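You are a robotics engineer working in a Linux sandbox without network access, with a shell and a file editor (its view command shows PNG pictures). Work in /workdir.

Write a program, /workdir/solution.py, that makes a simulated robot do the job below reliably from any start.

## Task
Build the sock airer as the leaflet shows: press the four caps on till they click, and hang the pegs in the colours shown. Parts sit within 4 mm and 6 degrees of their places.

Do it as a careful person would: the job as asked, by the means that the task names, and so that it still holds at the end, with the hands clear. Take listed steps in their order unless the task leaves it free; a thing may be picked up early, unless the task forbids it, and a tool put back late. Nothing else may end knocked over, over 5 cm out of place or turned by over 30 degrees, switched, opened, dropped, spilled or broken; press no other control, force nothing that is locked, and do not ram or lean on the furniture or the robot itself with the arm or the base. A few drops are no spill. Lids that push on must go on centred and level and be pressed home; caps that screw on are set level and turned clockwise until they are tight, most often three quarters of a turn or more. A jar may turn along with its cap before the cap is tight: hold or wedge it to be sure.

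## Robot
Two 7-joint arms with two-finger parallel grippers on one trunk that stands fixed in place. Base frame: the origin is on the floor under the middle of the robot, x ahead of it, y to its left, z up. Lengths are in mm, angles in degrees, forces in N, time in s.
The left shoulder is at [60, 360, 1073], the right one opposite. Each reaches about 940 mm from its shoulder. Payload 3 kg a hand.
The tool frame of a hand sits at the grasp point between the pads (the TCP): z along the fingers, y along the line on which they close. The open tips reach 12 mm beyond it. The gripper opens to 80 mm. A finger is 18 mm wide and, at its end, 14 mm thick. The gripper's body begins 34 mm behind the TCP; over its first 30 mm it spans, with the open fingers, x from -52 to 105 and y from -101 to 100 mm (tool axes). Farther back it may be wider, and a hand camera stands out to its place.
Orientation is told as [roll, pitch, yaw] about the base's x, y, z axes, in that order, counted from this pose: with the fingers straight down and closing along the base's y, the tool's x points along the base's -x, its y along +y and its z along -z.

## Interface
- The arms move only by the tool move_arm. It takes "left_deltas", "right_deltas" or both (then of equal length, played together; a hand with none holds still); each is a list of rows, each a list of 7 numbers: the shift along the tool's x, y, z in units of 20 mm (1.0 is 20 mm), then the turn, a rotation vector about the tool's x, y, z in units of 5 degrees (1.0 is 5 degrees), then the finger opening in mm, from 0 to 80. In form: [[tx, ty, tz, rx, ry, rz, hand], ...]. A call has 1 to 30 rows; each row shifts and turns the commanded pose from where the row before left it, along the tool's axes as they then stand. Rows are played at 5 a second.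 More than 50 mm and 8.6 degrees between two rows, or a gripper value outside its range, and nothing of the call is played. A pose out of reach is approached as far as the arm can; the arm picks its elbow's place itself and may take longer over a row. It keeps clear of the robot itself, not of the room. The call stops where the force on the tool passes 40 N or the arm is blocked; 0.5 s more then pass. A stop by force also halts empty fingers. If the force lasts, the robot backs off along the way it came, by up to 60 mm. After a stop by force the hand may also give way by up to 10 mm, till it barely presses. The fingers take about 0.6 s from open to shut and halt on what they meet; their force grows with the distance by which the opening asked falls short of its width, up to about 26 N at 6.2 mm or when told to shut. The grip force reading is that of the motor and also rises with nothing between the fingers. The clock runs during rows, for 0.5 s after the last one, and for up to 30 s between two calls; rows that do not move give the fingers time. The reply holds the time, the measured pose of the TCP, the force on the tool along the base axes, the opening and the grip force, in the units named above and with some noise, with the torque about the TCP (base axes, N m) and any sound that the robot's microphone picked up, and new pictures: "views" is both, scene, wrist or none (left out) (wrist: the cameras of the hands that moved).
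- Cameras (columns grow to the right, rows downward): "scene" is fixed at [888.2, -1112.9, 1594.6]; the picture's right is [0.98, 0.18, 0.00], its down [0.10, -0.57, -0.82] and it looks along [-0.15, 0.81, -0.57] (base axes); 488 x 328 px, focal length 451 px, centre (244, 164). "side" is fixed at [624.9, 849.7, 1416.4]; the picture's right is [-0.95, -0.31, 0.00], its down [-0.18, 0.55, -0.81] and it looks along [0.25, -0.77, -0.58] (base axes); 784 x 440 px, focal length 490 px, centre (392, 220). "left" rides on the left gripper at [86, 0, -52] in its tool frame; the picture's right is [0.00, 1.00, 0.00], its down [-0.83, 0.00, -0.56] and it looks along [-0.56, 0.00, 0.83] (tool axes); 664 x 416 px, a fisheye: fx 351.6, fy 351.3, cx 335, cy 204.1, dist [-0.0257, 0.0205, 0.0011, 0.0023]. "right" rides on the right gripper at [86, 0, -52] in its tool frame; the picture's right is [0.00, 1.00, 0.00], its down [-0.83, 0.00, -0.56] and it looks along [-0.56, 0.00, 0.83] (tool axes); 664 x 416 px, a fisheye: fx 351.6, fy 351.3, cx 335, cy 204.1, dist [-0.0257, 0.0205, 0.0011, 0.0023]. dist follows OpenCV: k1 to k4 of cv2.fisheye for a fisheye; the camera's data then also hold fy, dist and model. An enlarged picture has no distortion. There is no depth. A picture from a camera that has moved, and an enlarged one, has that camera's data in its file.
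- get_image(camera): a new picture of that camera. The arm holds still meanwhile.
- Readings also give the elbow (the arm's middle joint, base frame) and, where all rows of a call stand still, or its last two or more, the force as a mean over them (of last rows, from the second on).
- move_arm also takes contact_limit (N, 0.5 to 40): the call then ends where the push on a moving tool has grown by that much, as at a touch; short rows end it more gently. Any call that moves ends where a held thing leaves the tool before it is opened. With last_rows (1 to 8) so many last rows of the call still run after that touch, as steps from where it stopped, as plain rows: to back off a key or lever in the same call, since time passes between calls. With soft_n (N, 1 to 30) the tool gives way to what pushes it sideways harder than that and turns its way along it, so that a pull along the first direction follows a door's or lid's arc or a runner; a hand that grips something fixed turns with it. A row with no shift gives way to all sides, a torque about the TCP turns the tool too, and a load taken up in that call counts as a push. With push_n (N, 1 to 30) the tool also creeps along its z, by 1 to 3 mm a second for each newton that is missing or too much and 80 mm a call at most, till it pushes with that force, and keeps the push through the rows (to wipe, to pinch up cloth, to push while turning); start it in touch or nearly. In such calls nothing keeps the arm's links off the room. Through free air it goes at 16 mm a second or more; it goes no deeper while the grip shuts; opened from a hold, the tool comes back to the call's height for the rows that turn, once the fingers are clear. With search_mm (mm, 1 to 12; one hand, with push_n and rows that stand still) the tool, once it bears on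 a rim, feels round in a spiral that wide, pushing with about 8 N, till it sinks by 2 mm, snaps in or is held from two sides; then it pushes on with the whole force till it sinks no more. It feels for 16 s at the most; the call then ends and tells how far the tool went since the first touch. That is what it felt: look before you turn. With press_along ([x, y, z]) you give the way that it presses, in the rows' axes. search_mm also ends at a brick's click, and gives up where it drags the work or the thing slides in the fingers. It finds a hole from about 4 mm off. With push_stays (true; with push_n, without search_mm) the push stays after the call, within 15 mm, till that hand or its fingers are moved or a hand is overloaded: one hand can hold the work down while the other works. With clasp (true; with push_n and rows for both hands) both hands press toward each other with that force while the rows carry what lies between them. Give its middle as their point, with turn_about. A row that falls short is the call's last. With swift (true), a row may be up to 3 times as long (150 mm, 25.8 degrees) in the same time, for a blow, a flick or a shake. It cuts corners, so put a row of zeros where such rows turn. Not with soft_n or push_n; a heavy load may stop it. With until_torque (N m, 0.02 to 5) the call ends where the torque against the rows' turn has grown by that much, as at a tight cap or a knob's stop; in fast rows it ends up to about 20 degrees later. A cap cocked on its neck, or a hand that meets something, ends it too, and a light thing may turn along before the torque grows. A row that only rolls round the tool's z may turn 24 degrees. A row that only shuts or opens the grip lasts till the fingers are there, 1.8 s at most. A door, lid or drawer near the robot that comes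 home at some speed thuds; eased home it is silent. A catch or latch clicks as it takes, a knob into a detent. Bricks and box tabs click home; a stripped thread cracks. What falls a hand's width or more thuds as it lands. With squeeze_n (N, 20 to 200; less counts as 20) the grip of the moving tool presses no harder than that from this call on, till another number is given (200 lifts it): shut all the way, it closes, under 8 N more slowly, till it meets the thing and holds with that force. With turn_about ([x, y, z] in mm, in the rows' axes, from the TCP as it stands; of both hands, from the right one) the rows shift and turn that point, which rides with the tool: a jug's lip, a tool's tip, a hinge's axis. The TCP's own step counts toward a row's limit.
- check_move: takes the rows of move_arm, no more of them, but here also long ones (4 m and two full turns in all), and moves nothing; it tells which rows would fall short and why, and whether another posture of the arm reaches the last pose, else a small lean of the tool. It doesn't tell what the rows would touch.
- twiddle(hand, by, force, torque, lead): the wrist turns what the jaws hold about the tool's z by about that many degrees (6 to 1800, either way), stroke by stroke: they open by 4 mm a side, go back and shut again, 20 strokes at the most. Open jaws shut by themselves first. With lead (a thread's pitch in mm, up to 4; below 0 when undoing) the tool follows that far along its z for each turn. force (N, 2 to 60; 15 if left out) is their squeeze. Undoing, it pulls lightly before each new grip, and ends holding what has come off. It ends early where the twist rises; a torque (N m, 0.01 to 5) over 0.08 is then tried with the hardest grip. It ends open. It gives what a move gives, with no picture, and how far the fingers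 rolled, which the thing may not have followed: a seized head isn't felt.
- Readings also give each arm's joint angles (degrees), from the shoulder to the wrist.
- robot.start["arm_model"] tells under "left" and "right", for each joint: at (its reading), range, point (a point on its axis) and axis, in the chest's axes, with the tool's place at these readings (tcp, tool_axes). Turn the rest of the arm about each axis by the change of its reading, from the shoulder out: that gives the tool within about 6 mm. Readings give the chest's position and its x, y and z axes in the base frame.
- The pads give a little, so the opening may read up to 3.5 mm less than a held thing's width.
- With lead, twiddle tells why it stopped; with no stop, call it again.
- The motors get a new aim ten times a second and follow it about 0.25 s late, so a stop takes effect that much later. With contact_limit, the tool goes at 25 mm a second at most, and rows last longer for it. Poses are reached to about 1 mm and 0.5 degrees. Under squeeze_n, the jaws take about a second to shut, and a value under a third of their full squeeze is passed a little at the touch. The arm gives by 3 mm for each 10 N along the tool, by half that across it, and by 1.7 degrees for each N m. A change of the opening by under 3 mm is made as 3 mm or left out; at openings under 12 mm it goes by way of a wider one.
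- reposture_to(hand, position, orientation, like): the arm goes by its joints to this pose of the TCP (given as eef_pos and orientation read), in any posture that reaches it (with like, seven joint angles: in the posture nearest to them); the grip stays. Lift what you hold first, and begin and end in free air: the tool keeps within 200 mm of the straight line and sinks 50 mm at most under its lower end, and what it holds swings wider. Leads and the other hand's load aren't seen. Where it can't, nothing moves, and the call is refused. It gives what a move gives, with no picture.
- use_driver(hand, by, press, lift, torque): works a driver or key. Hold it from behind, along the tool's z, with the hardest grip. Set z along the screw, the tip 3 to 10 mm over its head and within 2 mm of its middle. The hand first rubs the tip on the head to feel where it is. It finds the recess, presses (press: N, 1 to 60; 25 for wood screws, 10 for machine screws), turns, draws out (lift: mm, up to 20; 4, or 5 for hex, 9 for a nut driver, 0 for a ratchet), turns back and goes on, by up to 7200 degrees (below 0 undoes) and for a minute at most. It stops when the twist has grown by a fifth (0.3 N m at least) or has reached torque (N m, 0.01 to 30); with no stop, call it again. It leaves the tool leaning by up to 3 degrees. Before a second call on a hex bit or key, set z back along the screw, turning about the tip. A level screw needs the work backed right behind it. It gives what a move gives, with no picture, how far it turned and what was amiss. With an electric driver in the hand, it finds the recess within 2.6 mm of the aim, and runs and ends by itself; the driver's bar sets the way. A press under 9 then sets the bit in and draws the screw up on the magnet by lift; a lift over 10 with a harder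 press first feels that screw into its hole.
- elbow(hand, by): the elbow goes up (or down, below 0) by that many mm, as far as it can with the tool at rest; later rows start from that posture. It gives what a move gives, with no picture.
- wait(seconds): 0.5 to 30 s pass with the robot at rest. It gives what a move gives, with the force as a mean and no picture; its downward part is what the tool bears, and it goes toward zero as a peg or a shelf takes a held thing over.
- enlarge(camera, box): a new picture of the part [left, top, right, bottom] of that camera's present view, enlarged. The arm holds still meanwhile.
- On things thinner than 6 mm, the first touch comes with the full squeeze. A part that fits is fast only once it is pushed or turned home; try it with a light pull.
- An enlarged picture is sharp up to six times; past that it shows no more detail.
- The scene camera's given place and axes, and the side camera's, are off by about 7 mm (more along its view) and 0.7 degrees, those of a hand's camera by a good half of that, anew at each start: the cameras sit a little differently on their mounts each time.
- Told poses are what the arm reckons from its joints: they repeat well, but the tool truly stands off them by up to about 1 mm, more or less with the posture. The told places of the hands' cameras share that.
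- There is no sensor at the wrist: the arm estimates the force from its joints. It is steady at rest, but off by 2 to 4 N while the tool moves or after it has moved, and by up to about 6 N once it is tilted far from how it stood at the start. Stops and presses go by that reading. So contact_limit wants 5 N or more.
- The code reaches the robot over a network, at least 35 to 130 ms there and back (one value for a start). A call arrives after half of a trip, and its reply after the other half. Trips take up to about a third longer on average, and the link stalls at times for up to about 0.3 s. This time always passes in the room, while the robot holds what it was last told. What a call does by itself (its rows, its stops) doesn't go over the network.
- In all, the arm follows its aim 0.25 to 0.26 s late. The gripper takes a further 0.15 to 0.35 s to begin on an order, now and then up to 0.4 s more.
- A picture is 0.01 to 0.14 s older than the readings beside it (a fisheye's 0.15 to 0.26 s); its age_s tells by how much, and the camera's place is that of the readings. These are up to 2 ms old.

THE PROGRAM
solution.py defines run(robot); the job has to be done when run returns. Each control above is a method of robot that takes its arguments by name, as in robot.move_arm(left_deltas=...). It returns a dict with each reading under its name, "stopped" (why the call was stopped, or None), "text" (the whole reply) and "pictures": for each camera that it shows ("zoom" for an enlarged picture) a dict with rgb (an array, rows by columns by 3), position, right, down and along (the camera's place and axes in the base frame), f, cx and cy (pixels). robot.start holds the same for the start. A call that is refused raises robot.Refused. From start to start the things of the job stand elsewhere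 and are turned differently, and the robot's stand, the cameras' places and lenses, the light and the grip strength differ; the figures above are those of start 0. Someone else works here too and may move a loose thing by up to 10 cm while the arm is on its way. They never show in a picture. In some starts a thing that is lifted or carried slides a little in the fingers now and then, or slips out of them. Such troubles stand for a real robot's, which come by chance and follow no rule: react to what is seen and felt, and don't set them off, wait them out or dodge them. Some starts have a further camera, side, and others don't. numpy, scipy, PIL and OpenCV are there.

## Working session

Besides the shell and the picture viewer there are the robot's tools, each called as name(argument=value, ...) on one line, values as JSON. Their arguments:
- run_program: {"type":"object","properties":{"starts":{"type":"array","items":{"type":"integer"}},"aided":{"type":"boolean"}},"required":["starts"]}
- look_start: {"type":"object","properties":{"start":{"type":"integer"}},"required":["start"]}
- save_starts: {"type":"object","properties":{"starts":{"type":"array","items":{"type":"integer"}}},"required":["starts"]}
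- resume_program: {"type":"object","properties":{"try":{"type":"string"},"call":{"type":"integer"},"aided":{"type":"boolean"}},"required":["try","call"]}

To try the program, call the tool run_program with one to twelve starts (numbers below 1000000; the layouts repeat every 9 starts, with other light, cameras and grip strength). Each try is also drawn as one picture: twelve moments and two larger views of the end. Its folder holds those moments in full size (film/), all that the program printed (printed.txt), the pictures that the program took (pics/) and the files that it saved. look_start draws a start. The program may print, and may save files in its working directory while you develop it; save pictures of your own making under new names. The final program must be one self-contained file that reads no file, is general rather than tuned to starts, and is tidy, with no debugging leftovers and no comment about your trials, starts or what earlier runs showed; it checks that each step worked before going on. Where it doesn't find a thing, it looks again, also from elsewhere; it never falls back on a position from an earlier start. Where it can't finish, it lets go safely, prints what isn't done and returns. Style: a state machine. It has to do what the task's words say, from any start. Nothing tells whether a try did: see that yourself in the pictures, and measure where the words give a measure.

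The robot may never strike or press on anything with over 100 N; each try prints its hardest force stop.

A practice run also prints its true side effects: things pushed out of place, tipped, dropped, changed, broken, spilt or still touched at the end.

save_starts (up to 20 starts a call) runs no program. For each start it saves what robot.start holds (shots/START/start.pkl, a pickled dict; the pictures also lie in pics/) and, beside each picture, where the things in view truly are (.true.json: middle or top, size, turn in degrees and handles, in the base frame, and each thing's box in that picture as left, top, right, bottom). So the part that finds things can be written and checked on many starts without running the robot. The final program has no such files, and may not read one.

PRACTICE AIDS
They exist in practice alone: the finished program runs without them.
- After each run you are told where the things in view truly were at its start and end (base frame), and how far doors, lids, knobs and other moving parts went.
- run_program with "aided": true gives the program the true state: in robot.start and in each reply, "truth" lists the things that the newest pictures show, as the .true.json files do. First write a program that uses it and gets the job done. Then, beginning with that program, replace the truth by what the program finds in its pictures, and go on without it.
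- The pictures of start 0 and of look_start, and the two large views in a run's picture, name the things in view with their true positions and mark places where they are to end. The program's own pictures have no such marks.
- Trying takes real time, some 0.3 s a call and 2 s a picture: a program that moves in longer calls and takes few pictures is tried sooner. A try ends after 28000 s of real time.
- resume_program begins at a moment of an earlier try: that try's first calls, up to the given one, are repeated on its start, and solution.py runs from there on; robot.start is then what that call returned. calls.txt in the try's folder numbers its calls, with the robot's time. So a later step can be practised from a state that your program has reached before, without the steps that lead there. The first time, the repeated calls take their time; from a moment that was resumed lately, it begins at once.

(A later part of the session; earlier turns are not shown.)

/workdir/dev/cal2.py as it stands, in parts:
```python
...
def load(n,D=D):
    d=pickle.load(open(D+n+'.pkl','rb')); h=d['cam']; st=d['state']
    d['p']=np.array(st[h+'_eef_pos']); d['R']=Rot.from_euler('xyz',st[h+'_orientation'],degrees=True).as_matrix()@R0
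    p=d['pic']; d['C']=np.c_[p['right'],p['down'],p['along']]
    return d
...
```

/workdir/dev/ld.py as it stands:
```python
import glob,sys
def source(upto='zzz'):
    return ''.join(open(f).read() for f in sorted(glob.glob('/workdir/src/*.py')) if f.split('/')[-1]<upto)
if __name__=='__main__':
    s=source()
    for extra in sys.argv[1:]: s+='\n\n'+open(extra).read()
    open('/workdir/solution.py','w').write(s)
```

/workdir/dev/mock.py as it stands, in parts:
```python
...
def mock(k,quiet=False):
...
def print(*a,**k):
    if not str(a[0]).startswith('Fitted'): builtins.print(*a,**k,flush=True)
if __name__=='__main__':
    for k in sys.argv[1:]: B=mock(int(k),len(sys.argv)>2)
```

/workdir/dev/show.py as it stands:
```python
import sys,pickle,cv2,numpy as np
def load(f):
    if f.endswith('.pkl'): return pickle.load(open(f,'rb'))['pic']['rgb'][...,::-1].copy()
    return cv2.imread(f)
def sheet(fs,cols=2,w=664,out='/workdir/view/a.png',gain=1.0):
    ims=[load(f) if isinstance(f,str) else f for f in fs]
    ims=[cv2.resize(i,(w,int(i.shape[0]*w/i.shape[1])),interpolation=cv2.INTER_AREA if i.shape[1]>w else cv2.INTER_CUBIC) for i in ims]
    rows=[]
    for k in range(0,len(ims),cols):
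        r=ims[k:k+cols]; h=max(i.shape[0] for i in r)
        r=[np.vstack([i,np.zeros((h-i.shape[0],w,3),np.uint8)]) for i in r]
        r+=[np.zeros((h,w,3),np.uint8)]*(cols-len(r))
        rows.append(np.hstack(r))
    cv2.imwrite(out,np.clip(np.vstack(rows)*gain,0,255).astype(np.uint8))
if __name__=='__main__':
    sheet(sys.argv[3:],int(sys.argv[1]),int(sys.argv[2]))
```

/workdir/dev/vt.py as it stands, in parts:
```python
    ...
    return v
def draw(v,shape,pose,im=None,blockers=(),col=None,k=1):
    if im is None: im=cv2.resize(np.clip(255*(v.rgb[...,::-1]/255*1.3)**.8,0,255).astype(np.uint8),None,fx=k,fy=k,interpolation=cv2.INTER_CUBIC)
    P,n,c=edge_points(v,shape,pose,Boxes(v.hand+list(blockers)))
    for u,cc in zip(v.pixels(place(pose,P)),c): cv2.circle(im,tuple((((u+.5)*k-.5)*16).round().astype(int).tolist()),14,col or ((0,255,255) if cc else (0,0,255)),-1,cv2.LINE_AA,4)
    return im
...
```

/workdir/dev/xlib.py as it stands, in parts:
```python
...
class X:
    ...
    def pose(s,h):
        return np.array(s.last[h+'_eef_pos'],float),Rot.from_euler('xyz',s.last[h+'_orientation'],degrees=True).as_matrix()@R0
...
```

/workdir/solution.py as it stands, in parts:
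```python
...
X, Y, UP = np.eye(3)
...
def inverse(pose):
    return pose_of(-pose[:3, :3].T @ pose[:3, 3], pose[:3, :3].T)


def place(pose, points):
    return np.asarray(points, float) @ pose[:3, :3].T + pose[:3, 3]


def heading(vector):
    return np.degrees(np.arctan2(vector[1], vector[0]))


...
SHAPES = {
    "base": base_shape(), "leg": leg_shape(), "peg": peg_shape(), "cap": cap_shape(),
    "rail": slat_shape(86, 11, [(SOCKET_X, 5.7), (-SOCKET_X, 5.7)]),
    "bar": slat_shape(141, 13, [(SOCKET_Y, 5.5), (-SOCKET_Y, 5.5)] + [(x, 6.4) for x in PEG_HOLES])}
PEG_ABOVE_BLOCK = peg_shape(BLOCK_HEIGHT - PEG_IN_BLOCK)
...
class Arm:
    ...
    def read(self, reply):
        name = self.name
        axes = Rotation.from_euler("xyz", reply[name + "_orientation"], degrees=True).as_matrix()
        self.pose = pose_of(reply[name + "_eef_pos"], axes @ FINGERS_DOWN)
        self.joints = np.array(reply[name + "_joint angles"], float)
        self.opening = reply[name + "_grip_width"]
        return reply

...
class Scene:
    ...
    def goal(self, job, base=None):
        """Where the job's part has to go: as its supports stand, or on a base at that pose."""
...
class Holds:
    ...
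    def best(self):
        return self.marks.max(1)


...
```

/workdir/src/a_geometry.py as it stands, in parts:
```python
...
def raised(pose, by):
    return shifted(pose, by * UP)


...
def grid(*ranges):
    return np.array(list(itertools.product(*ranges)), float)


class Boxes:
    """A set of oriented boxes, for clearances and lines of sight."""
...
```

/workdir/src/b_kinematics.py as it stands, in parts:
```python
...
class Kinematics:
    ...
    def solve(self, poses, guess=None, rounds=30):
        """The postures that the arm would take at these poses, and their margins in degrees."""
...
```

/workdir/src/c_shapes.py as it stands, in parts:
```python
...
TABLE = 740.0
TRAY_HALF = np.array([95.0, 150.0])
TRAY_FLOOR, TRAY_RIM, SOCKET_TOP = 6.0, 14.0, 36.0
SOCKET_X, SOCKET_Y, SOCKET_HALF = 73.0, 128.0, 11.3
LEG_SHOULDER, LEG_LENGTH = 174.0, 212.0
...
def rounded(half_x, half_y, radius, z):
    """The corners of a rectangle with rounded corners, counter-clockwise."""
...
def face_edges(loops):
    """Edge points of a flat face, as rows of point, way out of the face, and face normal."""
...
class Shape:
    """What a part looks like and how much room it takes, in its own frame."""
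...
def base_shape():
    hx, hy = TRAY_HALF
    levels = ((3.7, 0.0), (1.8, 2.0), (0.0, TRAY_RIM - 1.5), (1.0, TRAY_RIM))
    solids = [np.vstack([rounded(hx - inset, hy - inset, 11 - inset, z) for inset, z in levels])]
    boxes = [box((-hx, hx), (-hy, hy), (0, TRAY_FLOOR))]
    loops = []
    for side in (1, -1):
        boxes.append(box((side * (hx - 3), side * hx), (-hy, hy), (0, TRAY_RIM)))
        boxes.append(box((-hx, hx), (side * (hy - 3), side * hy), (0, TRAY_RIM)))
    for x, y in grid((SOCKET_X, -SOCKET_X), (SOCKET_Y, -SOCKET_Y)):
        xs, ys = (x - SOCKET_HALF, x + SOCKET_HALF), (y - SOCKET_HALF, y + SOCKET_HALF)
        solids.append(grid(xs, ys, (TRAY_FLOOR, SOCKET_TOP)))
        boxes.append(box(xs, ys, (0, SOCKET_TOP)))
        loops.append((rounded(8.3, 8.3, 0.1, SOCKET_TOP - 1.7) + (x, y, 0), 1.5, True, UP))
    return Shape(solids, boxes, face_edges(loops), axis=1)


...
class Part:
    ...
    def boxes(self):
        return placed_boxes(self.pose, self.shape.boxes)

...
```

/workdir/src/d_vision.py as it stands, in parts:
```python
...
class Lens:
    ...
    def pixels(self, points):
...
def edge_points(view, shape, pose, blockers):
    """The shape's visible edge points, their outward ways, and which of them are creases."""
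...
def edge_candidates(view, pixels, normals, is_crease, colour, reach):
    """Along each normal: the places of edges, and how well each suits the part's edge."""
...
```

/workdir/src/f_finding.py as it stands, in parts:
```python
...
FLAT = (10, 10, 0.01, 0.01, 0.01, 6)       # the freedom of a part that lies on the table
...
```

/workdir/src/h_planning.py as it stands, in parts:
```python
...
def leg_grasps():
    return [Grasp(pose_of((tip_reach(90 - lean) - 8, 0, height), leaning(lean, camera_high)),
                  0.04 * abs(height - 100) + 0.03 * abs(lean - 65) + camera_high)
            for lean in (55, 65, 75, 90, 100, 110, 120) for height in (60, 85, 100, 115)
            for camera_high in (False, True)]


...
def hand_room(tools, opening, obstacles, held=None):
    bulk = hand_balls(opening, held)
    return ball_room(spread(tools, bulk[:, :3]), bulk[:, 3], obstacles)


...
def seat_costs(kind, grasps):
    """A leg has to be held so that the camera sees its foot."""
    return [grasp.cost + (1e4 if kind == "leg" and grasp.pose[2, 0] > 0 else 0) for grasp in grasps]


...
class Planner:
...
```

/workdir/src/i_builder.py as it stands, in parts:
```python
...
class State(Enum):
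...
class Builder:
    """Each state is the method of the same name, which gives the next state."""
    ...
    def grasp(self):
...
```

```bash
cd /workdir/dev; (timeout 900 python3 mock.py 1 2 3 4 5 6 7 8 > mock.log 2>&1 &) ; df -h /workdir | tail -1; head -5 ../runs/006_start0/calls.txt; cat > dbg.py <<'E'
# ---- development logging
import pickle, time, sys, base64
np.set_printoptions(precision=1, suppress=True, linewidth=200)
LOG = open('log.txt', 'w')
def log(*a):
    print(*a, file=LOG, flush=True)
class Spy:
    def __init__(s, robot): s.r = robot; s.n = 0; s.t = 0; s.Refused = robot.Refused; s.start = robot.start; s.truth = []; s.state = ''
    def __getattr__(s, name):
        f = getattr(s.r, name)
        def call(**k):
            s.n += 1
            r = f(**k); s.t = r.get('time', s.t)
            if r.get('truth') and r.get('pictures'): s.truth = r['truth']
            if name == 'move_arm':
                h = 'left' if 'left_deltas' in k else 'right'
                extra = [l for l in r['text'].split('\n') if not l.startswith(('left_', 'right_', 'time', 'chest', 'left j', 'right j', 'stops so', 'truth'))]
                o = {a: b for a, b in k.items() if 'deltas' not in a}
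                if o or r['stopped'] or len(extra) > 1 or r[h + '_grip_width'] < 1:
                    log('   #%d t=%.0f' % (s.n, s.t), h[0], o, r[h + '_eef_pos'], 'F', r[h + '_ft_force'], 'w', r[h + '_grip_width'], str(r['stopped'] or '')[:110], [e[:150] for e in extra], {a: b for a, b in r.items() if not a.startswith(('left', 'right', 'chest', 'time', 'text', 'stopped', 'pictures', 'truth'))})
            return r
        return call
_fit = fit_shape
def shape_name(shape):
    return next((k for k, v in SHAPES.items() if v is shape), 'peg_above' if shape is PEG_ABOVE_BLOCK else 'other')
def pack(v):
    d = dict(v.__dict__); d['rgb'] = cv2.imencode('.png', v.rgb.astype(np.uint8))[1]; return d
def fit_shape(sights, colour, pose, slack, reach=5.0, frame=np.eye(3), pivot=None, blockers=()):
    f = _fit(sights, colour, pose, slack, reach, frame, pivot, blockers)
    if SPY.state not in ('take_stock', 'look_round', 'inspect') and colour:
        v, shape = sights[0]; c = shape.centre if pivot is None else place(inverse(pose), pivot); kind = shape_name(shape)
        at = place(f.pose, shape.centre if kind != 'peg_above' else SHAPES['peg'].centre)
        T = [t for t in SPY.truth if kind[:3] in t['name'].split()[-1]]
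        e = min((at - t['centre'] for t in T), key=np.linalg.norm, default=None)
        if not hasattr(v, 'number'):
            v.number = SPY.n; pickle.dump(pack(v), open('v%04d.pkl' % SPY.n, 'wb'))
        with open('fits.pkl', 'ab') as out:
            pickle.dump(dict(n=v.number, state=SPY.state, kind=kind, colour=colour, pose=pose, slack=slack, reach=reach, frame=frame, pivot=pivot, blockers=list(blockers), fit=(f.pose, f.support, f.seen)), out)
        log('   fit #%d %s %.2f/%d' % (v.number, kind, f.support, f.seen), 'moved', place(f.pose, c) - place(pose, c), Rotation.from_matrix(f.pose[:3, :3] @ pose[:3, :3].T).as_rotvec(degrees=True), '' if e is None or np.linalg.norm(e) > 30 else 'err %s' % e)
    return f
def dump_state(B):
    keep = B.robot, B.views; B.robot = None; B.views = []
    for a in B.arms: a.robot = None
    def plain(o, memo):
        if id(o) in memo: return memo[id(o)]
        if isinstance(o, (list, tuple)): return type(o)(plain(x, memo) for x in o)
        if type(o).__name__ in ('Builder', 'Arm', 'Kinematics', 'Scene', 'Part', 'Job', 'Transfer', 'Planner'):
            d = memo[id(o)] = {'__c': type(o).__name__}
            for k, v in o.__dict__.items(): d[k] = plain(v, memo)
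            return d
        return o
    pickle.dump(plain(B, {}), open('s%04d.pkl' % SPY.n, 'wb'))
    B.robot, B.views = keep
    for a in B.arms: a.robot = B.robot
def load_state(data):
    def build(o, memo):
        if id(o) in memo: return memo[id(o)]
        if isinstance(o, (list, tuple)): return type(o)(build(x, memo) for x in o)
        if isinstance(o, dict) and '__c' in o:
            x = memo[id(o)] = object.__new__(globals()[o['__c']])
            for k, v in o.items():
                if k != '__c': x.__dict__[k] = build(v, memo)
            return x
        return o
    return build(data, {})
class Halt(BaseException): pass
def traced(name):
    f = getattr(Builder, name)
    def g(B):
        SPY.state = name; t = time.process_time()
        if name in ('choose', 'recover', 'align', 'reach'): dump_state(B)
        if name == 'choose' and sum(j.done for j in B.scene.jobs) >= STOP_AFTER: raise Halt
        if name == 'take_stock': pickle.dump([pack(v) for v in B.views], open('round%04d.pkl' % SPY.n, 'wb')); dump_state(B)
        log('%s #%d t=%.0f' % (name.upper(), SPY.n, SPY.t))
        try: r = f(B)
        except Trouble as e:
            log('  TROUBLE', e)
            if B.setbacks + 1 >= STOP_SETBACKS: print('halt', name, e); raise Halt
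            raise
        if name == 'choose' and B.transfer and r.name in ('REACH', 'SIGHT_PINS'):
            T = B.transfer; e = (B.scene.goal(T.job) if T.job else T.spot) @ T.last_twist @ T.grasp
            d = lambda p: '(%d,%d) y%d l%d' % (*p[:2, 3], heading(-p[:3, 0]), np.degrees(np.arcsin(p[2, 0])))
            log('  PLAN %s %s %s -> %s %s m%d o%d/%d cpu %.0fs' % (T.arm.name, T.part.kind, d(T.pick), T.job.name if T.job else 'SPOT', d(e), T.mark, T.first_opening, T.last_opening, time.process_time() - t))
        return r
    setattr(Builder, name, g)
for _s in State:
    if _s is not State.DONE: traced(_s.name.lower())
STOP_AFTER, STOP_SETBACKS, RESUME = 99, 99, None
def run(robot):
    global SPY
    SPY = Spy(robot)
    try:
        if RESUME:
            B = load_state(pickle.loads(base64.b64decode(RESUME[1]))); B.robot = SPY; SPY.n = RESUME[0]
            for a in B.arms: a.robot = SPY
            B.setbacks = 0
            B.run(State[RESUME[2]])
        else:
            Builder(SPY).run()
    except Halt:
        print('halted at', SPY.n)
E
cat > mk.py <<'E'
"""mk.py STOP_AFTER STOP_SETBACKS [run call STATE]"""
import sys,ld,base64,glob
s=ld.source()+'\n\n'+open('/workdir/dev/dbg.py').read()
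s+='\nSTOP_AFTER, STOP_SETBACKS = %s, %s\n'%tuple(sys.argv[1:3])
if len(sys.argv)>3:
    f=glob.glob('/workdir/runs/%s*/s%04d.pkl'%(sys.argv[3],int(sys.argv[4])))[0]
    s+='RESUME = (%s, %r, %r)\n'%(sys.argv[4],base64.b64encode(open(f,'rb').read()),sys.argv[5])
open('/workdir/solution.py','w').write(s)
E
cat > ov.py <<'E'
"""ov.py run cols width n... : overlays of the fits in these pictures"""
exec(open('/workdir/dev/vt.py').read())
import glob
def unpack(d):
    v=object.__new__(View); v.__dict__.update(d); v.rgb=cv2.imdecode(d['rgb'],1).astype(np.float32); return v
def rundir(r): return glob.glob('/workdir/runs/%s*'%r)[0]
def fits(r):
    out=[]
    with open(rundir(r)+'/fits.pkl','rb') as f:
        while True:
            try: out.append(pickle.load(f))
            except EOFError: return out
def view(r,n): return unpack(pickle.load(open(rundir(r)+'/v%04d.pkl'%n,'rb')))
def shape_of(f): return SHAPES.get(f['kind'],PEG_ABOVE_BLOCK)
def again(r,f,v=None): return fit_shape([(v or view(r,f['n']),shape_of(f))],f['colour'],f['pose'],f['slack'],f['reach'],f['frame'],f['pivot'],f['blockers'])
def overlay(r,n,k=2):
    v=view(r,n); im=None; best={}
    for f in fits(r):
        if f['n']==n and f['fit'][1]>=best.get(f['kind'],{'fit':(0,-1)})['fit'][1]: best[f['kind']]=f
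    for f in best.values(): im=draw(v,shape_of(f),f['fit'][0],im,f['blockers'],k=k)
    im=im[::-1,::-1].copy(); cv2.putText(im,'%d %s '%(n,f['state'])+' '.join('%s %.2f'%(a,f['fit'][1]) for a,f in best.items()),(10,40),0,1.3,(0,255,0),2)
    return im
if __name__=='__main__':
    sheet([overlay(sys.argv[1],int(n)) for n in sys.argv[4:]],int(sys.argv[2]),int(sys.argv[3]))
E
python3 mk.py 20 1
```

```text
/dev/vda        252G  1.7G   80G   3% /
1 2.0 s move_arm
2 4.6 s move_arm
3 7.2 s move_arm
4 8.3 s wait
5 9.6 s move_arm
```

run_program(starts=[0], aided=true)

```text
start 0: the program ran to its end; ended at 207 s after 116 calls; force stops 0; side effects: airer leg3 is still touched; picture: runs/010_start0/film.png
truly, at the start (base frame, mm): teal airer base middle [836.0, 13.0, 758.0], turned -97.0 degrees; white airer leg middle [852.0, 216.0, 748.0], turned -84.0 degrees; white airer leg middle [830.0, 269.0, 748.0], turned -87.0 degrees; white airer leg middle [830.0, 310.0, 748.0], turned -90.0 degrees; white airer leg middle [849.0, 353.0, 748.0], turned -84.0 degrees; grey end rail middle [624.0, 291.0, 746.0], turned 3.0 degrees; wooden peg bar middle [619.0, -12.0, 746.0], turned -88.0 degrees; grey end rail middle [682.0, 244.0, 746.0], turned -7.0 degrees; wooden peg bar middle [681.0, -43.0, 746.0], turned -86.0 degrees; red dolly peg middle [826.0, -249.0, 786.0], turned -76.0 degrees; red dolly peg middle [790.0, -304.0, 786.0], turned -76.0 degrees; yellow dolly peg middle [769.0, -216.0, 786.0], turned -76.0 degrees; yellow dolly peg middle [848.0, -336.0, 786.0], turned -76.0 degrees; purple dolly peg middle [801.0, -347.0, 786.0], turned -76.0 degrees; purple dolly peg middle [815.0, -205.0, 786.0], turned -76.0 degrees; blue dolly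 peg middle [837.0, -292.0, 786.0], turned -76.0 degrees
truly, at the end (base frame, mm): teal airer base middle [688.0, 4.0, 758.0], turned -91.0 degrees; white airer leg middle [759.0, -125.0, 852.0], turned 178.0 degrees; white airer leg middle [830.0, 269.0, 748.0], turned -87.0 degrees; white airer leg middle [830.0, 310.0, 748.0], turned -90.0 degrees; white airer leg middle [613.0, -121.0, 900.0], turned 179.0 degrees; grey end rail middle [624.0, 291.0, 746.0], turned 3.0 degrees; wooden peg bar middle [771.0, -491.0, 746.0], turned 180.0 degrees; grey end rail middle [770.0, 420.0, 746.0], turned 90.0 degrees; wooden peg bar middle [769.0, -560.0, 746.0], turned 180.0 degrees; red dolly peg middle [826.0, -249.0, 786.0], turned -76.0 degrees; red dolly peg middle [790.0, -304.0, 786.0], turned -76.0 degrees; yellow dolly peg middle [769.0, -216.0, 786.0], turned -76.0 degrees; yellow dolly peg middle [848.0, -336.0, 786.0], turned -76.0 degrees; purple dolly peg middle [801.0, -347.0, 786.0], turned -76.0 degrees; purple dolly peg middle [815.0, -205.0, 786.0], turned -76.0 degrees; blue dolly peg middle [837.0, -292.0, 786.0], turned -76.0 degrees
Pegs from left to right: {'far': ['purple', 'purple', 'blue', 'blue'], 'near': ['red', 'red', 'yellow', 'yellow']}
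Fitted the far right leg
halt align the base is not where it was
halted at 116
```

```bash
cd /workdir; cat dev/mock.log; sed -e "s/\['move_arm: [^]]*\]//" runs/010_start0/log.txt | cut -c1-230 | head -130
```

```text
TROUBLE State.REACH there is no clear way for the right arm
layout 1 done 8 transfers 16 sim 321 s, calls 159, pics 49, cpu 14
TROUBLE State.REACH there is no clear way for the right arm
layout 2 done 11 transfers 18 sim 370 s, calls 186, pics 60, cpu 14
layout 3 done 20 transfers 27 sim 599 s, calls 291, pics 97, cpu 24
TROUBLE State.CHOOSE no hand can fetch the blue peg 4 of the far bar
layout 4 done 15 transfers 21 sim 478 s, calls 230, pics 76, cpu 16
TROUBLE State.REACH there is no clear way for the right arm
layout 5 done 11 transfers 18 sim 383 s, calls 188, pics 60, cpu 17
<string>:751: UserWarning: Gimbal lock detected. Setting third angle to zero since it is not possible to uniquely determine all angles.
<string>:788: UserWarning: Gimbal lock detected. Setting third angle to zero since it is not possible to uniquely determine all angles.
   margin right [-90.] [[  32.   49.   12.   36.  -21.   76. -155.]] [ 741.57  100.59 1242.59]
   margin right [-90.] [[  29.   45.   13.   36.  -20.   78. -155.]] [ 746.39   61.96 1247.62]
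TROUBLE State.ALIGN there is no clear way for the right arm
layout 6 done 9 transfers 16 sim 345 s, calls 168, pics 53, cpu 15
TROUBLE State.CHOOSE no hand can fetch the near right cap
layout 7 done 11 transfers 17 sim 376 s, calls 186, pics 60, cpu 15
TROUBLE State.CHOOSE the base's way cannot be cleared
layout 8 done 0 transfers 0 sim 0 s, calls 0, pics 0, cpu 0
LOOK_ROUND #0 t=0
READ_LEAFLET #18 t=25
TAKE_STOCK #20 t=26
CHOOSE #20 t=26
  PLAN left rail (680,243) y-97 l0 -> SPOT (770,420) y0 l0 m61 o34/34 cpu 1s
REACH #20 t=26
   fit #22 rail 0.99/337 moved [ 1.1  1.  -0. ] [ 0.  -0.  -0.1] err [-0.6  0.8 -0. ]
GRASP #22 t=37
   #24 t=40 l {'contact_limit': 8.0} [681.1, 244.8, 752.9] F [2.8, 0.3, 0.5] w 34.2  [] {}
LAY_DOWN #27 t=43
   #29 t=49 l {'contact_limit': 8.0} [770.8, 420.6, 754.5] F [1.9, 1.6, 1.3] w 21.1  [] {}
CHOOSE #31 t=52
  PLAN right bar (617,-10) y92 l0 -> SPOT (770,-490) y0 l0 m61 o38/38 cpu 1s
REACH #31 t=52
   fit #34 bar 0.98/482 moved [ 1.3 -1.1  0. ] [ 0. -0.  0.] err [-0.6  0.7  0. ]
GRASP #34 t=63
   #36 t=66 r {'contact_limit': 8.0} [618.7, -11.9, 753.7] F [-0.9, -1.2, 1.9] w 38.4  [] {}
LAY_DOWN #39 t=69
   #41 t=75 r {'contact_limit': 8.0} [771.4, -490.1, 753.6] F [-1.1, 0.5, 0.8] w 25.3  [] {}
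CHOOSE #43 t=78
  PLAN right bar (678,-42) y93 l0 -> SPOT (770,-560) y0 l0 m62 o38/38 cpu 1s
REACH #43 t=78
   fit #45 bar 0.99/481 moved [1.8 0.  0. ] [ 0.   0.  -0.1] err [-0.2  1.   0. ]
GRASP #45 t=83
   #47 t=86 r {'contact_limit': 8.0} [680.6, -41.8, 753.9] F [-1.3, 0.0, 1.0] w 38.4  [] {}
LAY_DOWN #49 t=88
   #51 t=94 r {'contact_limit': 8.0} [770.1, -558.9, 753.9] F [-1.0, -0.1, 1.7] w 25.3  [] {}
CHOOSE #53 t=97
MOVE_BASE #53 t=97
   fit #55 base 0.54/369 moved [0.5 0.6 0. ] [ 0. -0. -0.] err [ 0.4 -0.1  0. ]
   #57 t=106 r {'contact_limit': 8.0} [761.3, 22.4, 763.1] F [-1.3, -0.4, -0.4] w 80.0  [] {}
   fit #60 base 0.60/395 moved [ 0.3 10.2 -0. ] [-0.  -0.  -0.6] err [ 0.3  1.2 -0. ]
CHOOSE #60 t=113
  PLAN left leg (844,214) y6 l-9 -> SPOT (776,490) y-180 l-10 m55 o28/28 cpu 1s
REACH #60 t=113
   fit #63 leg 0.98/197 moved [0.1 0.7 0. ] [-0.   0.  -0.2] err [-1.1  0.   0. ]
GRASP #63 t=123
   #65 t=126 l {'contact_limit': 8.0} [845.0, 214.9, 756.1] F [1.7, 1.3, 0.9] w 28.2  [] {}
LAY_DOWN #70 t=131
   #72 t=139 l {'contact_limit': 8.0} [777.1, 491.4, 755.9] F [1.8, -0.6, 0.4] w 15.4  [] {}
CHOOSE #74 t=142
  PLAN left leg (761,490) y180 l34 -> far right leg (760,-114) y-90 l-55 m59 o28/28 cpu 0s
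REACH #74 t=142
   fit #76 leg 0.98/210 moved [-1.   1.4  0. ] [-0.  -0.  -0.2] err [0.  0.4 0. ]
GRASP #76 t=146
   #78 t=148 l {'contact_limit': 8.0} [759.9, 491.4, 757.3] F [1.1, 2.7, -0.5] w 28.5  [] {}
ALIGN #80 t=151
   fit #82 leg 0.97/152 moved [0.1 0.5 1.2] [ 0.4 -0.1  0. ] err [-0.6  0.5  0.7]
   fit #82 base 0.84/55 moved [-0.2  1.5 -0. ] [ 0.  -0.   0.4] err [-0.8  2.2 -0. ]
   fit #84 leg 0.97/151 moved [ 0.1 -0.1  0.4] [0.1 0.  0. ] err [0.3 0.7 1.4]
   fit #84 base 0.76/54 moved [-0.4 -3.4 -0. ] [ 0.  -0.  -1.1] err [ 1.2  0.2 -0. ]
   fit #86 leg 0.96/152 moved [0.1 0.1 0.4] [-0. -0.  0.] err [-0.3  0.4  1.8]
   fit #86 base 0.78/58 moved [-0.2 -0.6 -0. ] [ 0.  -0.  -0.2] err [ 1.5 -0.1 -0. ]
INSERT #88 t=160
   #89 t=164 l {'contact_limit': 8.0} [759.4, -116.3, 860.3] F [0.6, 4.0, 4.1] w 15.4  [] {}
RELEASE #89 t=164
VERIFY #91 t=167
   fit #92 leg 0.90/192 moved [-0.3  2.1  0.1] [ 0.2  0.  -0.1] err [-0.1  1.1  0.1]
CHOOSE #92 t=167
  PLAN left leg (856,354) y6 l-9 -> SPOT (761,490) y-180 l-10 m56 o28/28 cpu 1s
REACH #92 t=167
   fit #94 leg 0.97/191 moved [0.3 0.1 0. ] [-0.   0.  -0.2] err [-1.2  0.3  0. ]
GRASP #94 t=172
   #96 t=175 l {'contact_limit': 8.0} [856.3, 353.5, 756.2] F [1.6, 1.4, 0.2] w 28.5  [] {}
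LAY_DOWN #101 t=180
   #103 t=188 l {'contact_limit': 8.0} [762.2, 490.1, 755.4] F [0.4, 2.0, 0.5] w 15.4  [] {}
CHOOSE #105 t=191
  PLAN left leg (761,490) y180 l34 -> near right leg (613,-113) y-91 l-54 m60 o28/28 cpu 0s
REACH #105 t=191
   fit #107 leg 0.99/209 moved [-0.2  0.2  0. ] [-0.  -0.   0.1] err [-0.2  0.2  0. ]
GRASP #107 t=194
   #109 t=197 l {'contact_limit': 8.0} [760.6, 490.0, 756.0] F [1.9, -0.3, -0.5] w 28.5  [] {}
ALIGN #114 t=202
   fit #116 leg 0.97/150 moved [0.3 0.2 2.1] [ 0.9 -0.   0. ] err [ 0.  -0.2  1.5]
   fit #116 base 0.00/0 moved [0. 0. 0.] [0. 0. 0.] err [ 1.5 -0.1 -0. ]
  TROUBLE the base is not where it was
```

```bash
cd /workdir/dev; python3 ov.py 010 3 664 55 60 82 84 92 116
```

```text
(no output)
```

View /workdir/view/a.png

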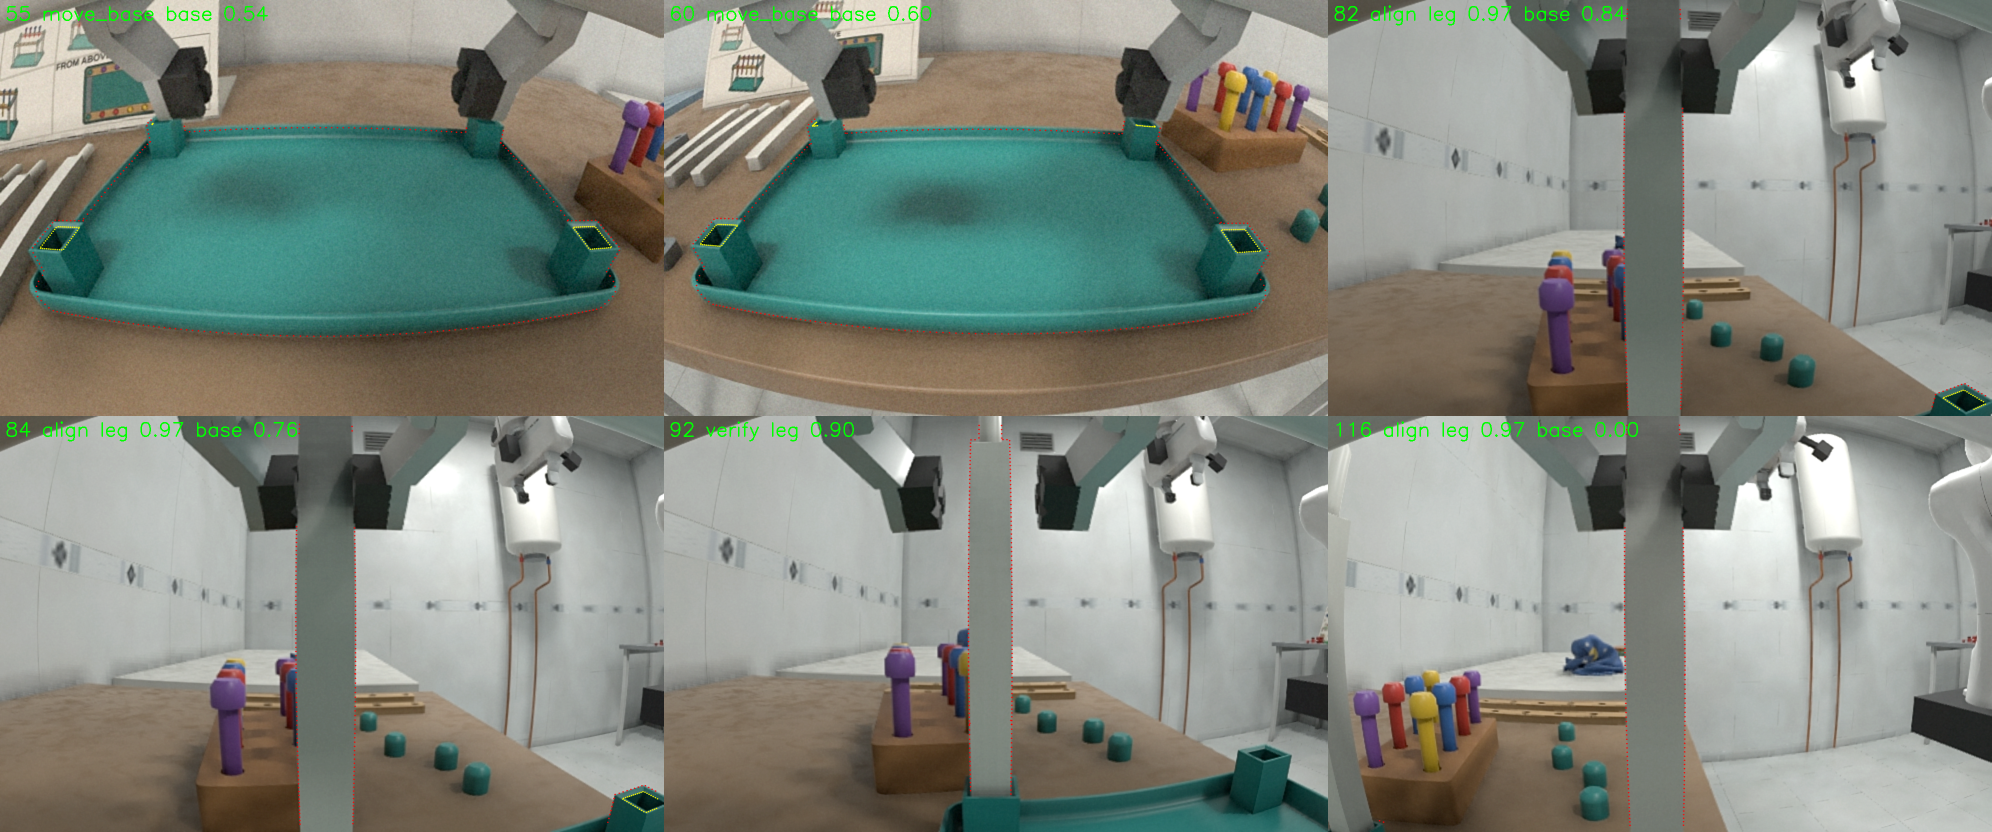

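```bash
cd /workdir/dev; cat > z.py <<'E'
"""z.py run n x0 y0 x1 y1 [...]: zoomed overlay; box in the upright picture"""
exec(open('/workdir/dev/ov.py').read().split("if __name__")[0])
a=sys.argv[2:]; ims=[]
for i in range(0,len(a),5):
    n,x0,y0,x1,y1=map(int,a[i:i+5]); k=int(np.ceil(900/(x1-x0))); im=overlay(sys.argv[1],n,k); ims.append(im[y0*k:y1*k,x0*k:x1*k])
sheet(ims,2,900)
E
python3 z.py 010 55 20 200 220 350 55 430 100 650 265
```

```text
(no output)
```

View /workdir/view/a.png

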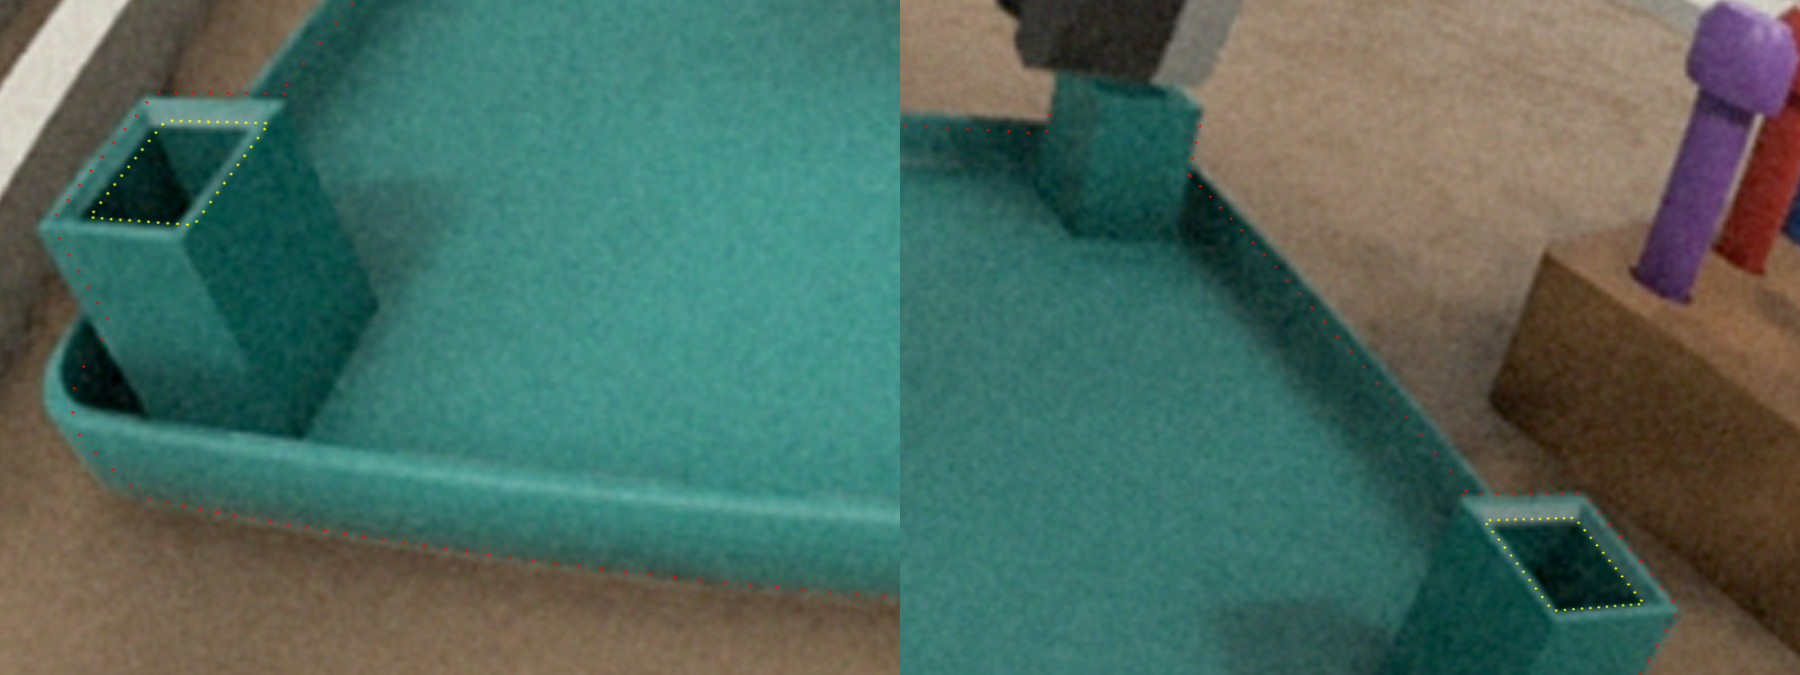

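```bash
cd /workdir/dev; cat > tb.py <<'E'
exec(open('/workdir/dev/ov.py').read().split("if __name__")[0])
from scipy.optimize import least_squares
def mk(p):
    hx,hy=p['hx'],p['hy']
    levels=((p['i0'],0.),(p['i1'],2.),(0,p['rim']-1.2),(1.,p['rim']))
    solids=[np.vstack([rounded(hx-i,hy-i,p['r']-i,z) for i,z in levels])]; loops=[]
    for x,y in grid((p['sx'],-p['sx']),(p['sy'],-p['sy'])):
        h=p['sh']; solids.append(grid((x-h,x+h),(y-h,y+h),(6,p['st'])))
        loops.append((rounded(p['m'],p['m'],.1,p['st']-p['md'])+(x,y,0),1.5,True,UP))
    return Shape(solids,SHAPES['base'].boxes,face_edges(loops),axis=1)
p=dict(hx=95.5,hy=150.5,rim=15.5,i0=3.7,i1=1.8,r=11,sx=73,sy=128,sh=11.3,st=36,m=8.3,md=1.7)
F=[f for f in fits('010') if f['kind']=='base' and f['n'] in(55,60)]
D=[(view('010',f['n']),f['fit'][0],f['blockers']) for f in F]
for v in map(unpack,pickle.load(open(glob.glob('/workdir/runs/010*/round*')[0],'rb'))): D.append((v,F[0]['fit'][0],F[0]['blockers']))
def score(p,D):
    sh=mk(p); tot=[]
    for v,pose,bl in D:
        P,n,c=edge_points(v,sh,pose,Boxes(v.hand+bl)); px=v.pixels(place(pose,P))
        pl,su=edge_candidates(v,px,n,c,'teal',5); tot.append(np.mean(np.max((su>.08)*np.exp(-(pl/1.2)**2),axis=1)))
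    return 2*tot[0]+2*tot[1]+sum(tot[2:])
for it in range(4):
    fs=[fit_shape([(v,mk(p))],'teal',pose,FLAT,4,blockers=bl) for v,pose,bl in D]; D=[(v,f.pose,bl) for (v,_,bl),f in zip(D,fs)]
    print([round(f.support,2) for f in fs],{k:round(v,1) for k,v in p.items()})
    for k in p:
        if k in('sx','sy'): continue
        p[k]=max((p[k]+d for d in np.array((0,-1,-.4,.4,1))*(3 if k=='r' else 1)),key=lambda x:score({**p,k:x},D))
E
python3 tb.py
```

```text
[np.float64(0.69), np.float64(0.68), np.float64(0.82), np.float64(0.84), np.float64(0.9), np.float64(0.91)] {'hx': 95.5, 'hy': 150.5, 'rim': 15.5, 'i0': 3.7, 'i1': 1.8, 'r': 11, 'sx': 73, 'sy': 128, 'sh': 11.3, 'st': 36, 'm': 8.3, 'md': 1.7}
[np.float64(0.74), np.float64(0.77), np.float64(0.8), np.float64(0.83), np.float64(0.9), np.float64(0.91)] {'hx': np.float64(95.5), 'hy': np.float64(150.9), 'rim': np.float64(15.9), 'i0': np.float64(3.7), 'i1': np.float64(1.8), 'r': np.float64(12.2), 'sx': 73, 'sy': 128, 'sh': np.float64(11.3), 'st': np.float64(35.6), 'm': np.float64(7.9), 'md': np.float64(1.7)}
[np.float64(0.74), np.float64(0.79), np.float64(0.84), np.float64(0.84), np.float64(0.91), np.float64(0.92)] {'hx': np.float64(95.5), 'hy': np.float64(151.3), 'rim': np.float64(15.9), 'i0': np.float64(3.3), 'i1': np.float64(2.8), 'r': np.float64(12.2), 'sx': 73, 'sy': 128, 'sh': np.float64(10.9), 'st': np.float64(35.6), 'm': np.float64(7.9), 'md': np.float64(1.7)}
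[np.float64(0.79), np.float64(0.82), np.float64(0.84), np.float64(0.83), np.float64(0.89), np.float64(0.9)] {'hx': np.float64(95.5), 'hy': np.float64(151.3), 'rim': np.float64(15.9), 'i0': np.float64(3.3), 'i1': np.float64(2.8), 'r': np.float64(9.2), 'sx': 73, 'sy': 128, 'sh': np.float64(11.9), 'st': np.float64(35.6), 'm': np.float64(7.9), 'md': np.float64(1.7)}
```

```bash
cd /workdir; python3 - <<'E'
s=open('src/c_shapes.py').read()
s=s.replace("np.array([95.0, 150.0])","np.array([95.8, 151.0])").replace("6.0, 14.0, 36.0","6.0, 16.0, 35.8").replace("128.0, 11.3","128.0, 11.5")
s=s.replace("((3.7, 0.0), (1.8, 2.0), (0.0, TRAY_RIM - 1.5)","((3.5, 0.0), (2.6, 2.0), (0.0, TRAY_RIM - 1.2)").replace("rounded(8.3, 8.3,","rounded(8.1, 8.1,")
open('src/c_shapes.py','w').write(s)
s=open('src/h_planning.py').read()
s=s.replace("for lean in (55, 65, 75, 90, 100, 110, 120) for height in (60, 85, 100, 115)","for lean in (50, 55, 65, 75, 90, 100, 110, 120) for height in (60, 75, 85, 100)")
s=s.replace("0.04 * abs(height - 100) + 0.03 * abs(lean - 65)","0.04 * abs(height - 85) + 0.03 * abs(lean - 65)")
s=s.replace('''    """A leg has to be held so that the camera sees its foot."""
    return [grasp.cost + (1e4 if kind == "leg" and grasp.pose[2, 0] > 0 else 0) for grasp in grasps]''','''    """A leg has to be held so that the camera sees its foot and the socket under it."""
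    sockets = [place(inverse(grasp.pose), -25 * UP) for grasp in grasps]
    return [grasp.cost + 1e4 * (kind == "leg" and not 0 < socket[0] < 80) for grasp, socket in zip(grasps, sockets)]''')
open('src/h_planning.py','w').write(s)
E
cd dev; cat > dm.py <<'E'
exec(open('mock.py').read().split("if __name__")[0])
_r=Planner.route
def route(s,arm,target):
    try: return _r(s,arm,target)
    except Trouble:
        q,m=arm.kinematics.solve([target]); print('from',arm.pose[:3,3],arm.joints.round(),'to',target[:3,3],q.round(),m)
        ob=Boxes(s.scene.boxes(arm.load)); held=place(arm.hold, arm.load.shape.skin) if arm.load else None
        for P,j in((arm.pose,arm.joints),(target,q[0])):
            R=np.array([raised(P,r) for r in range(0,250,20)]); print(hand_room(R,arm.opening,ob,held).round(),arm.kinematics.solve(R,np.tile(j,(len(R),1)))[1].round())
        raise
Planner.route=route
for k in sys.argv[1:]: mock(int(k),True)
E
python3 dm.py 1 2 6 2>&1 | grep -v Warn
```

```text
from [615.   -5.  989.9] [ 14.  25.  22.  98. -11.  59. -51.] to [ 736.45 -227.82  795.75] [[ -11.   47.   16.  104.  -68.    3. -130.]] [27.79]
[35. 54. 55. 55. 55. 55. 55. 55. 55. 55. 55. 55. 55.] [52. 51. 50. 48. 46. 44. 42. 39. 36. 33. 29. 25. 20.]
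[ 13.   9.  -5. -11. -14. -10.   5.  24.  44.  54.  55.  55.  55.] [28. 30. 31. 33. 35. 37. 38. 40. 42. 44. 44. 42. 39.]
TROUBLE State.REACH there is no clear way for the right arm
layout 1 done 8 transfers 16 sim 322 s, calls 159, pics 49, cpu 20
from [ 615.   123.  1002.9] [ 31.  39.  15.  73. -10.  69. -14.] to [ 705.27 -231.53  798.53] [[ -19.   44.   27.  111.  -55.   15. -145.]] [40.42]
[28. 48. 55. 55. 55. 55. 55. 55. 55. 55. 55. 55. 55.] [ 27.  25.  23.  20.  17.  14.   9.   4.  -3. -90. -90. -90. -90.]
[  8.   3.  -9. -10. -12.  -5.  13.  30.  42.  55.  55.  55.  55.] [40. 42. 43. 45. 47. 46. 44. 42. 40. 37. 34. 30. 25.]
TROUBLE State.REACH there is no clear way for the right arm
layout 2 done 11 transfers 18 sim 369 s, calls 186, pics 60, cpu 16
   margin right [-90.] [[  32.   49.   12.   36.  -21.   76. -155.]] [ 741.57  100.59 1242.59]
   margin right [-90.] [[  29.   45.   13.   36.  -20.   78. -155.]] [ 746.39   61.96 1247.62]
from [ 630.  -245.   783.9] [ -20.   39.   30.  117.  -35.   33. -130.] to [ 761.  -133.   987.9] [[  4.  41.  20.  74. -14.  68. -95.]] [27.54]
[ 8.  8.  1. -4. -2. -3.  4. 17. 29. 45. 55. 55. 55.] [49. 48. 47. 47. 46. 46. 46. 46. 47. 48. 49. 50. 49.]
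[18. 37. 55. 55. 55. 55. 55. 55. 55. 55. 55. 55. 55.] [ 28.  26.  24.  22.  19.  16.  12.   8.   2.  -7. -90. -90. -90.]
TROUBLE State.ALIGN there is no clear way for the right arm
layout 6 done 9 transfers 17 sim 352 s, calls 176, pics 54, cpu 18
```

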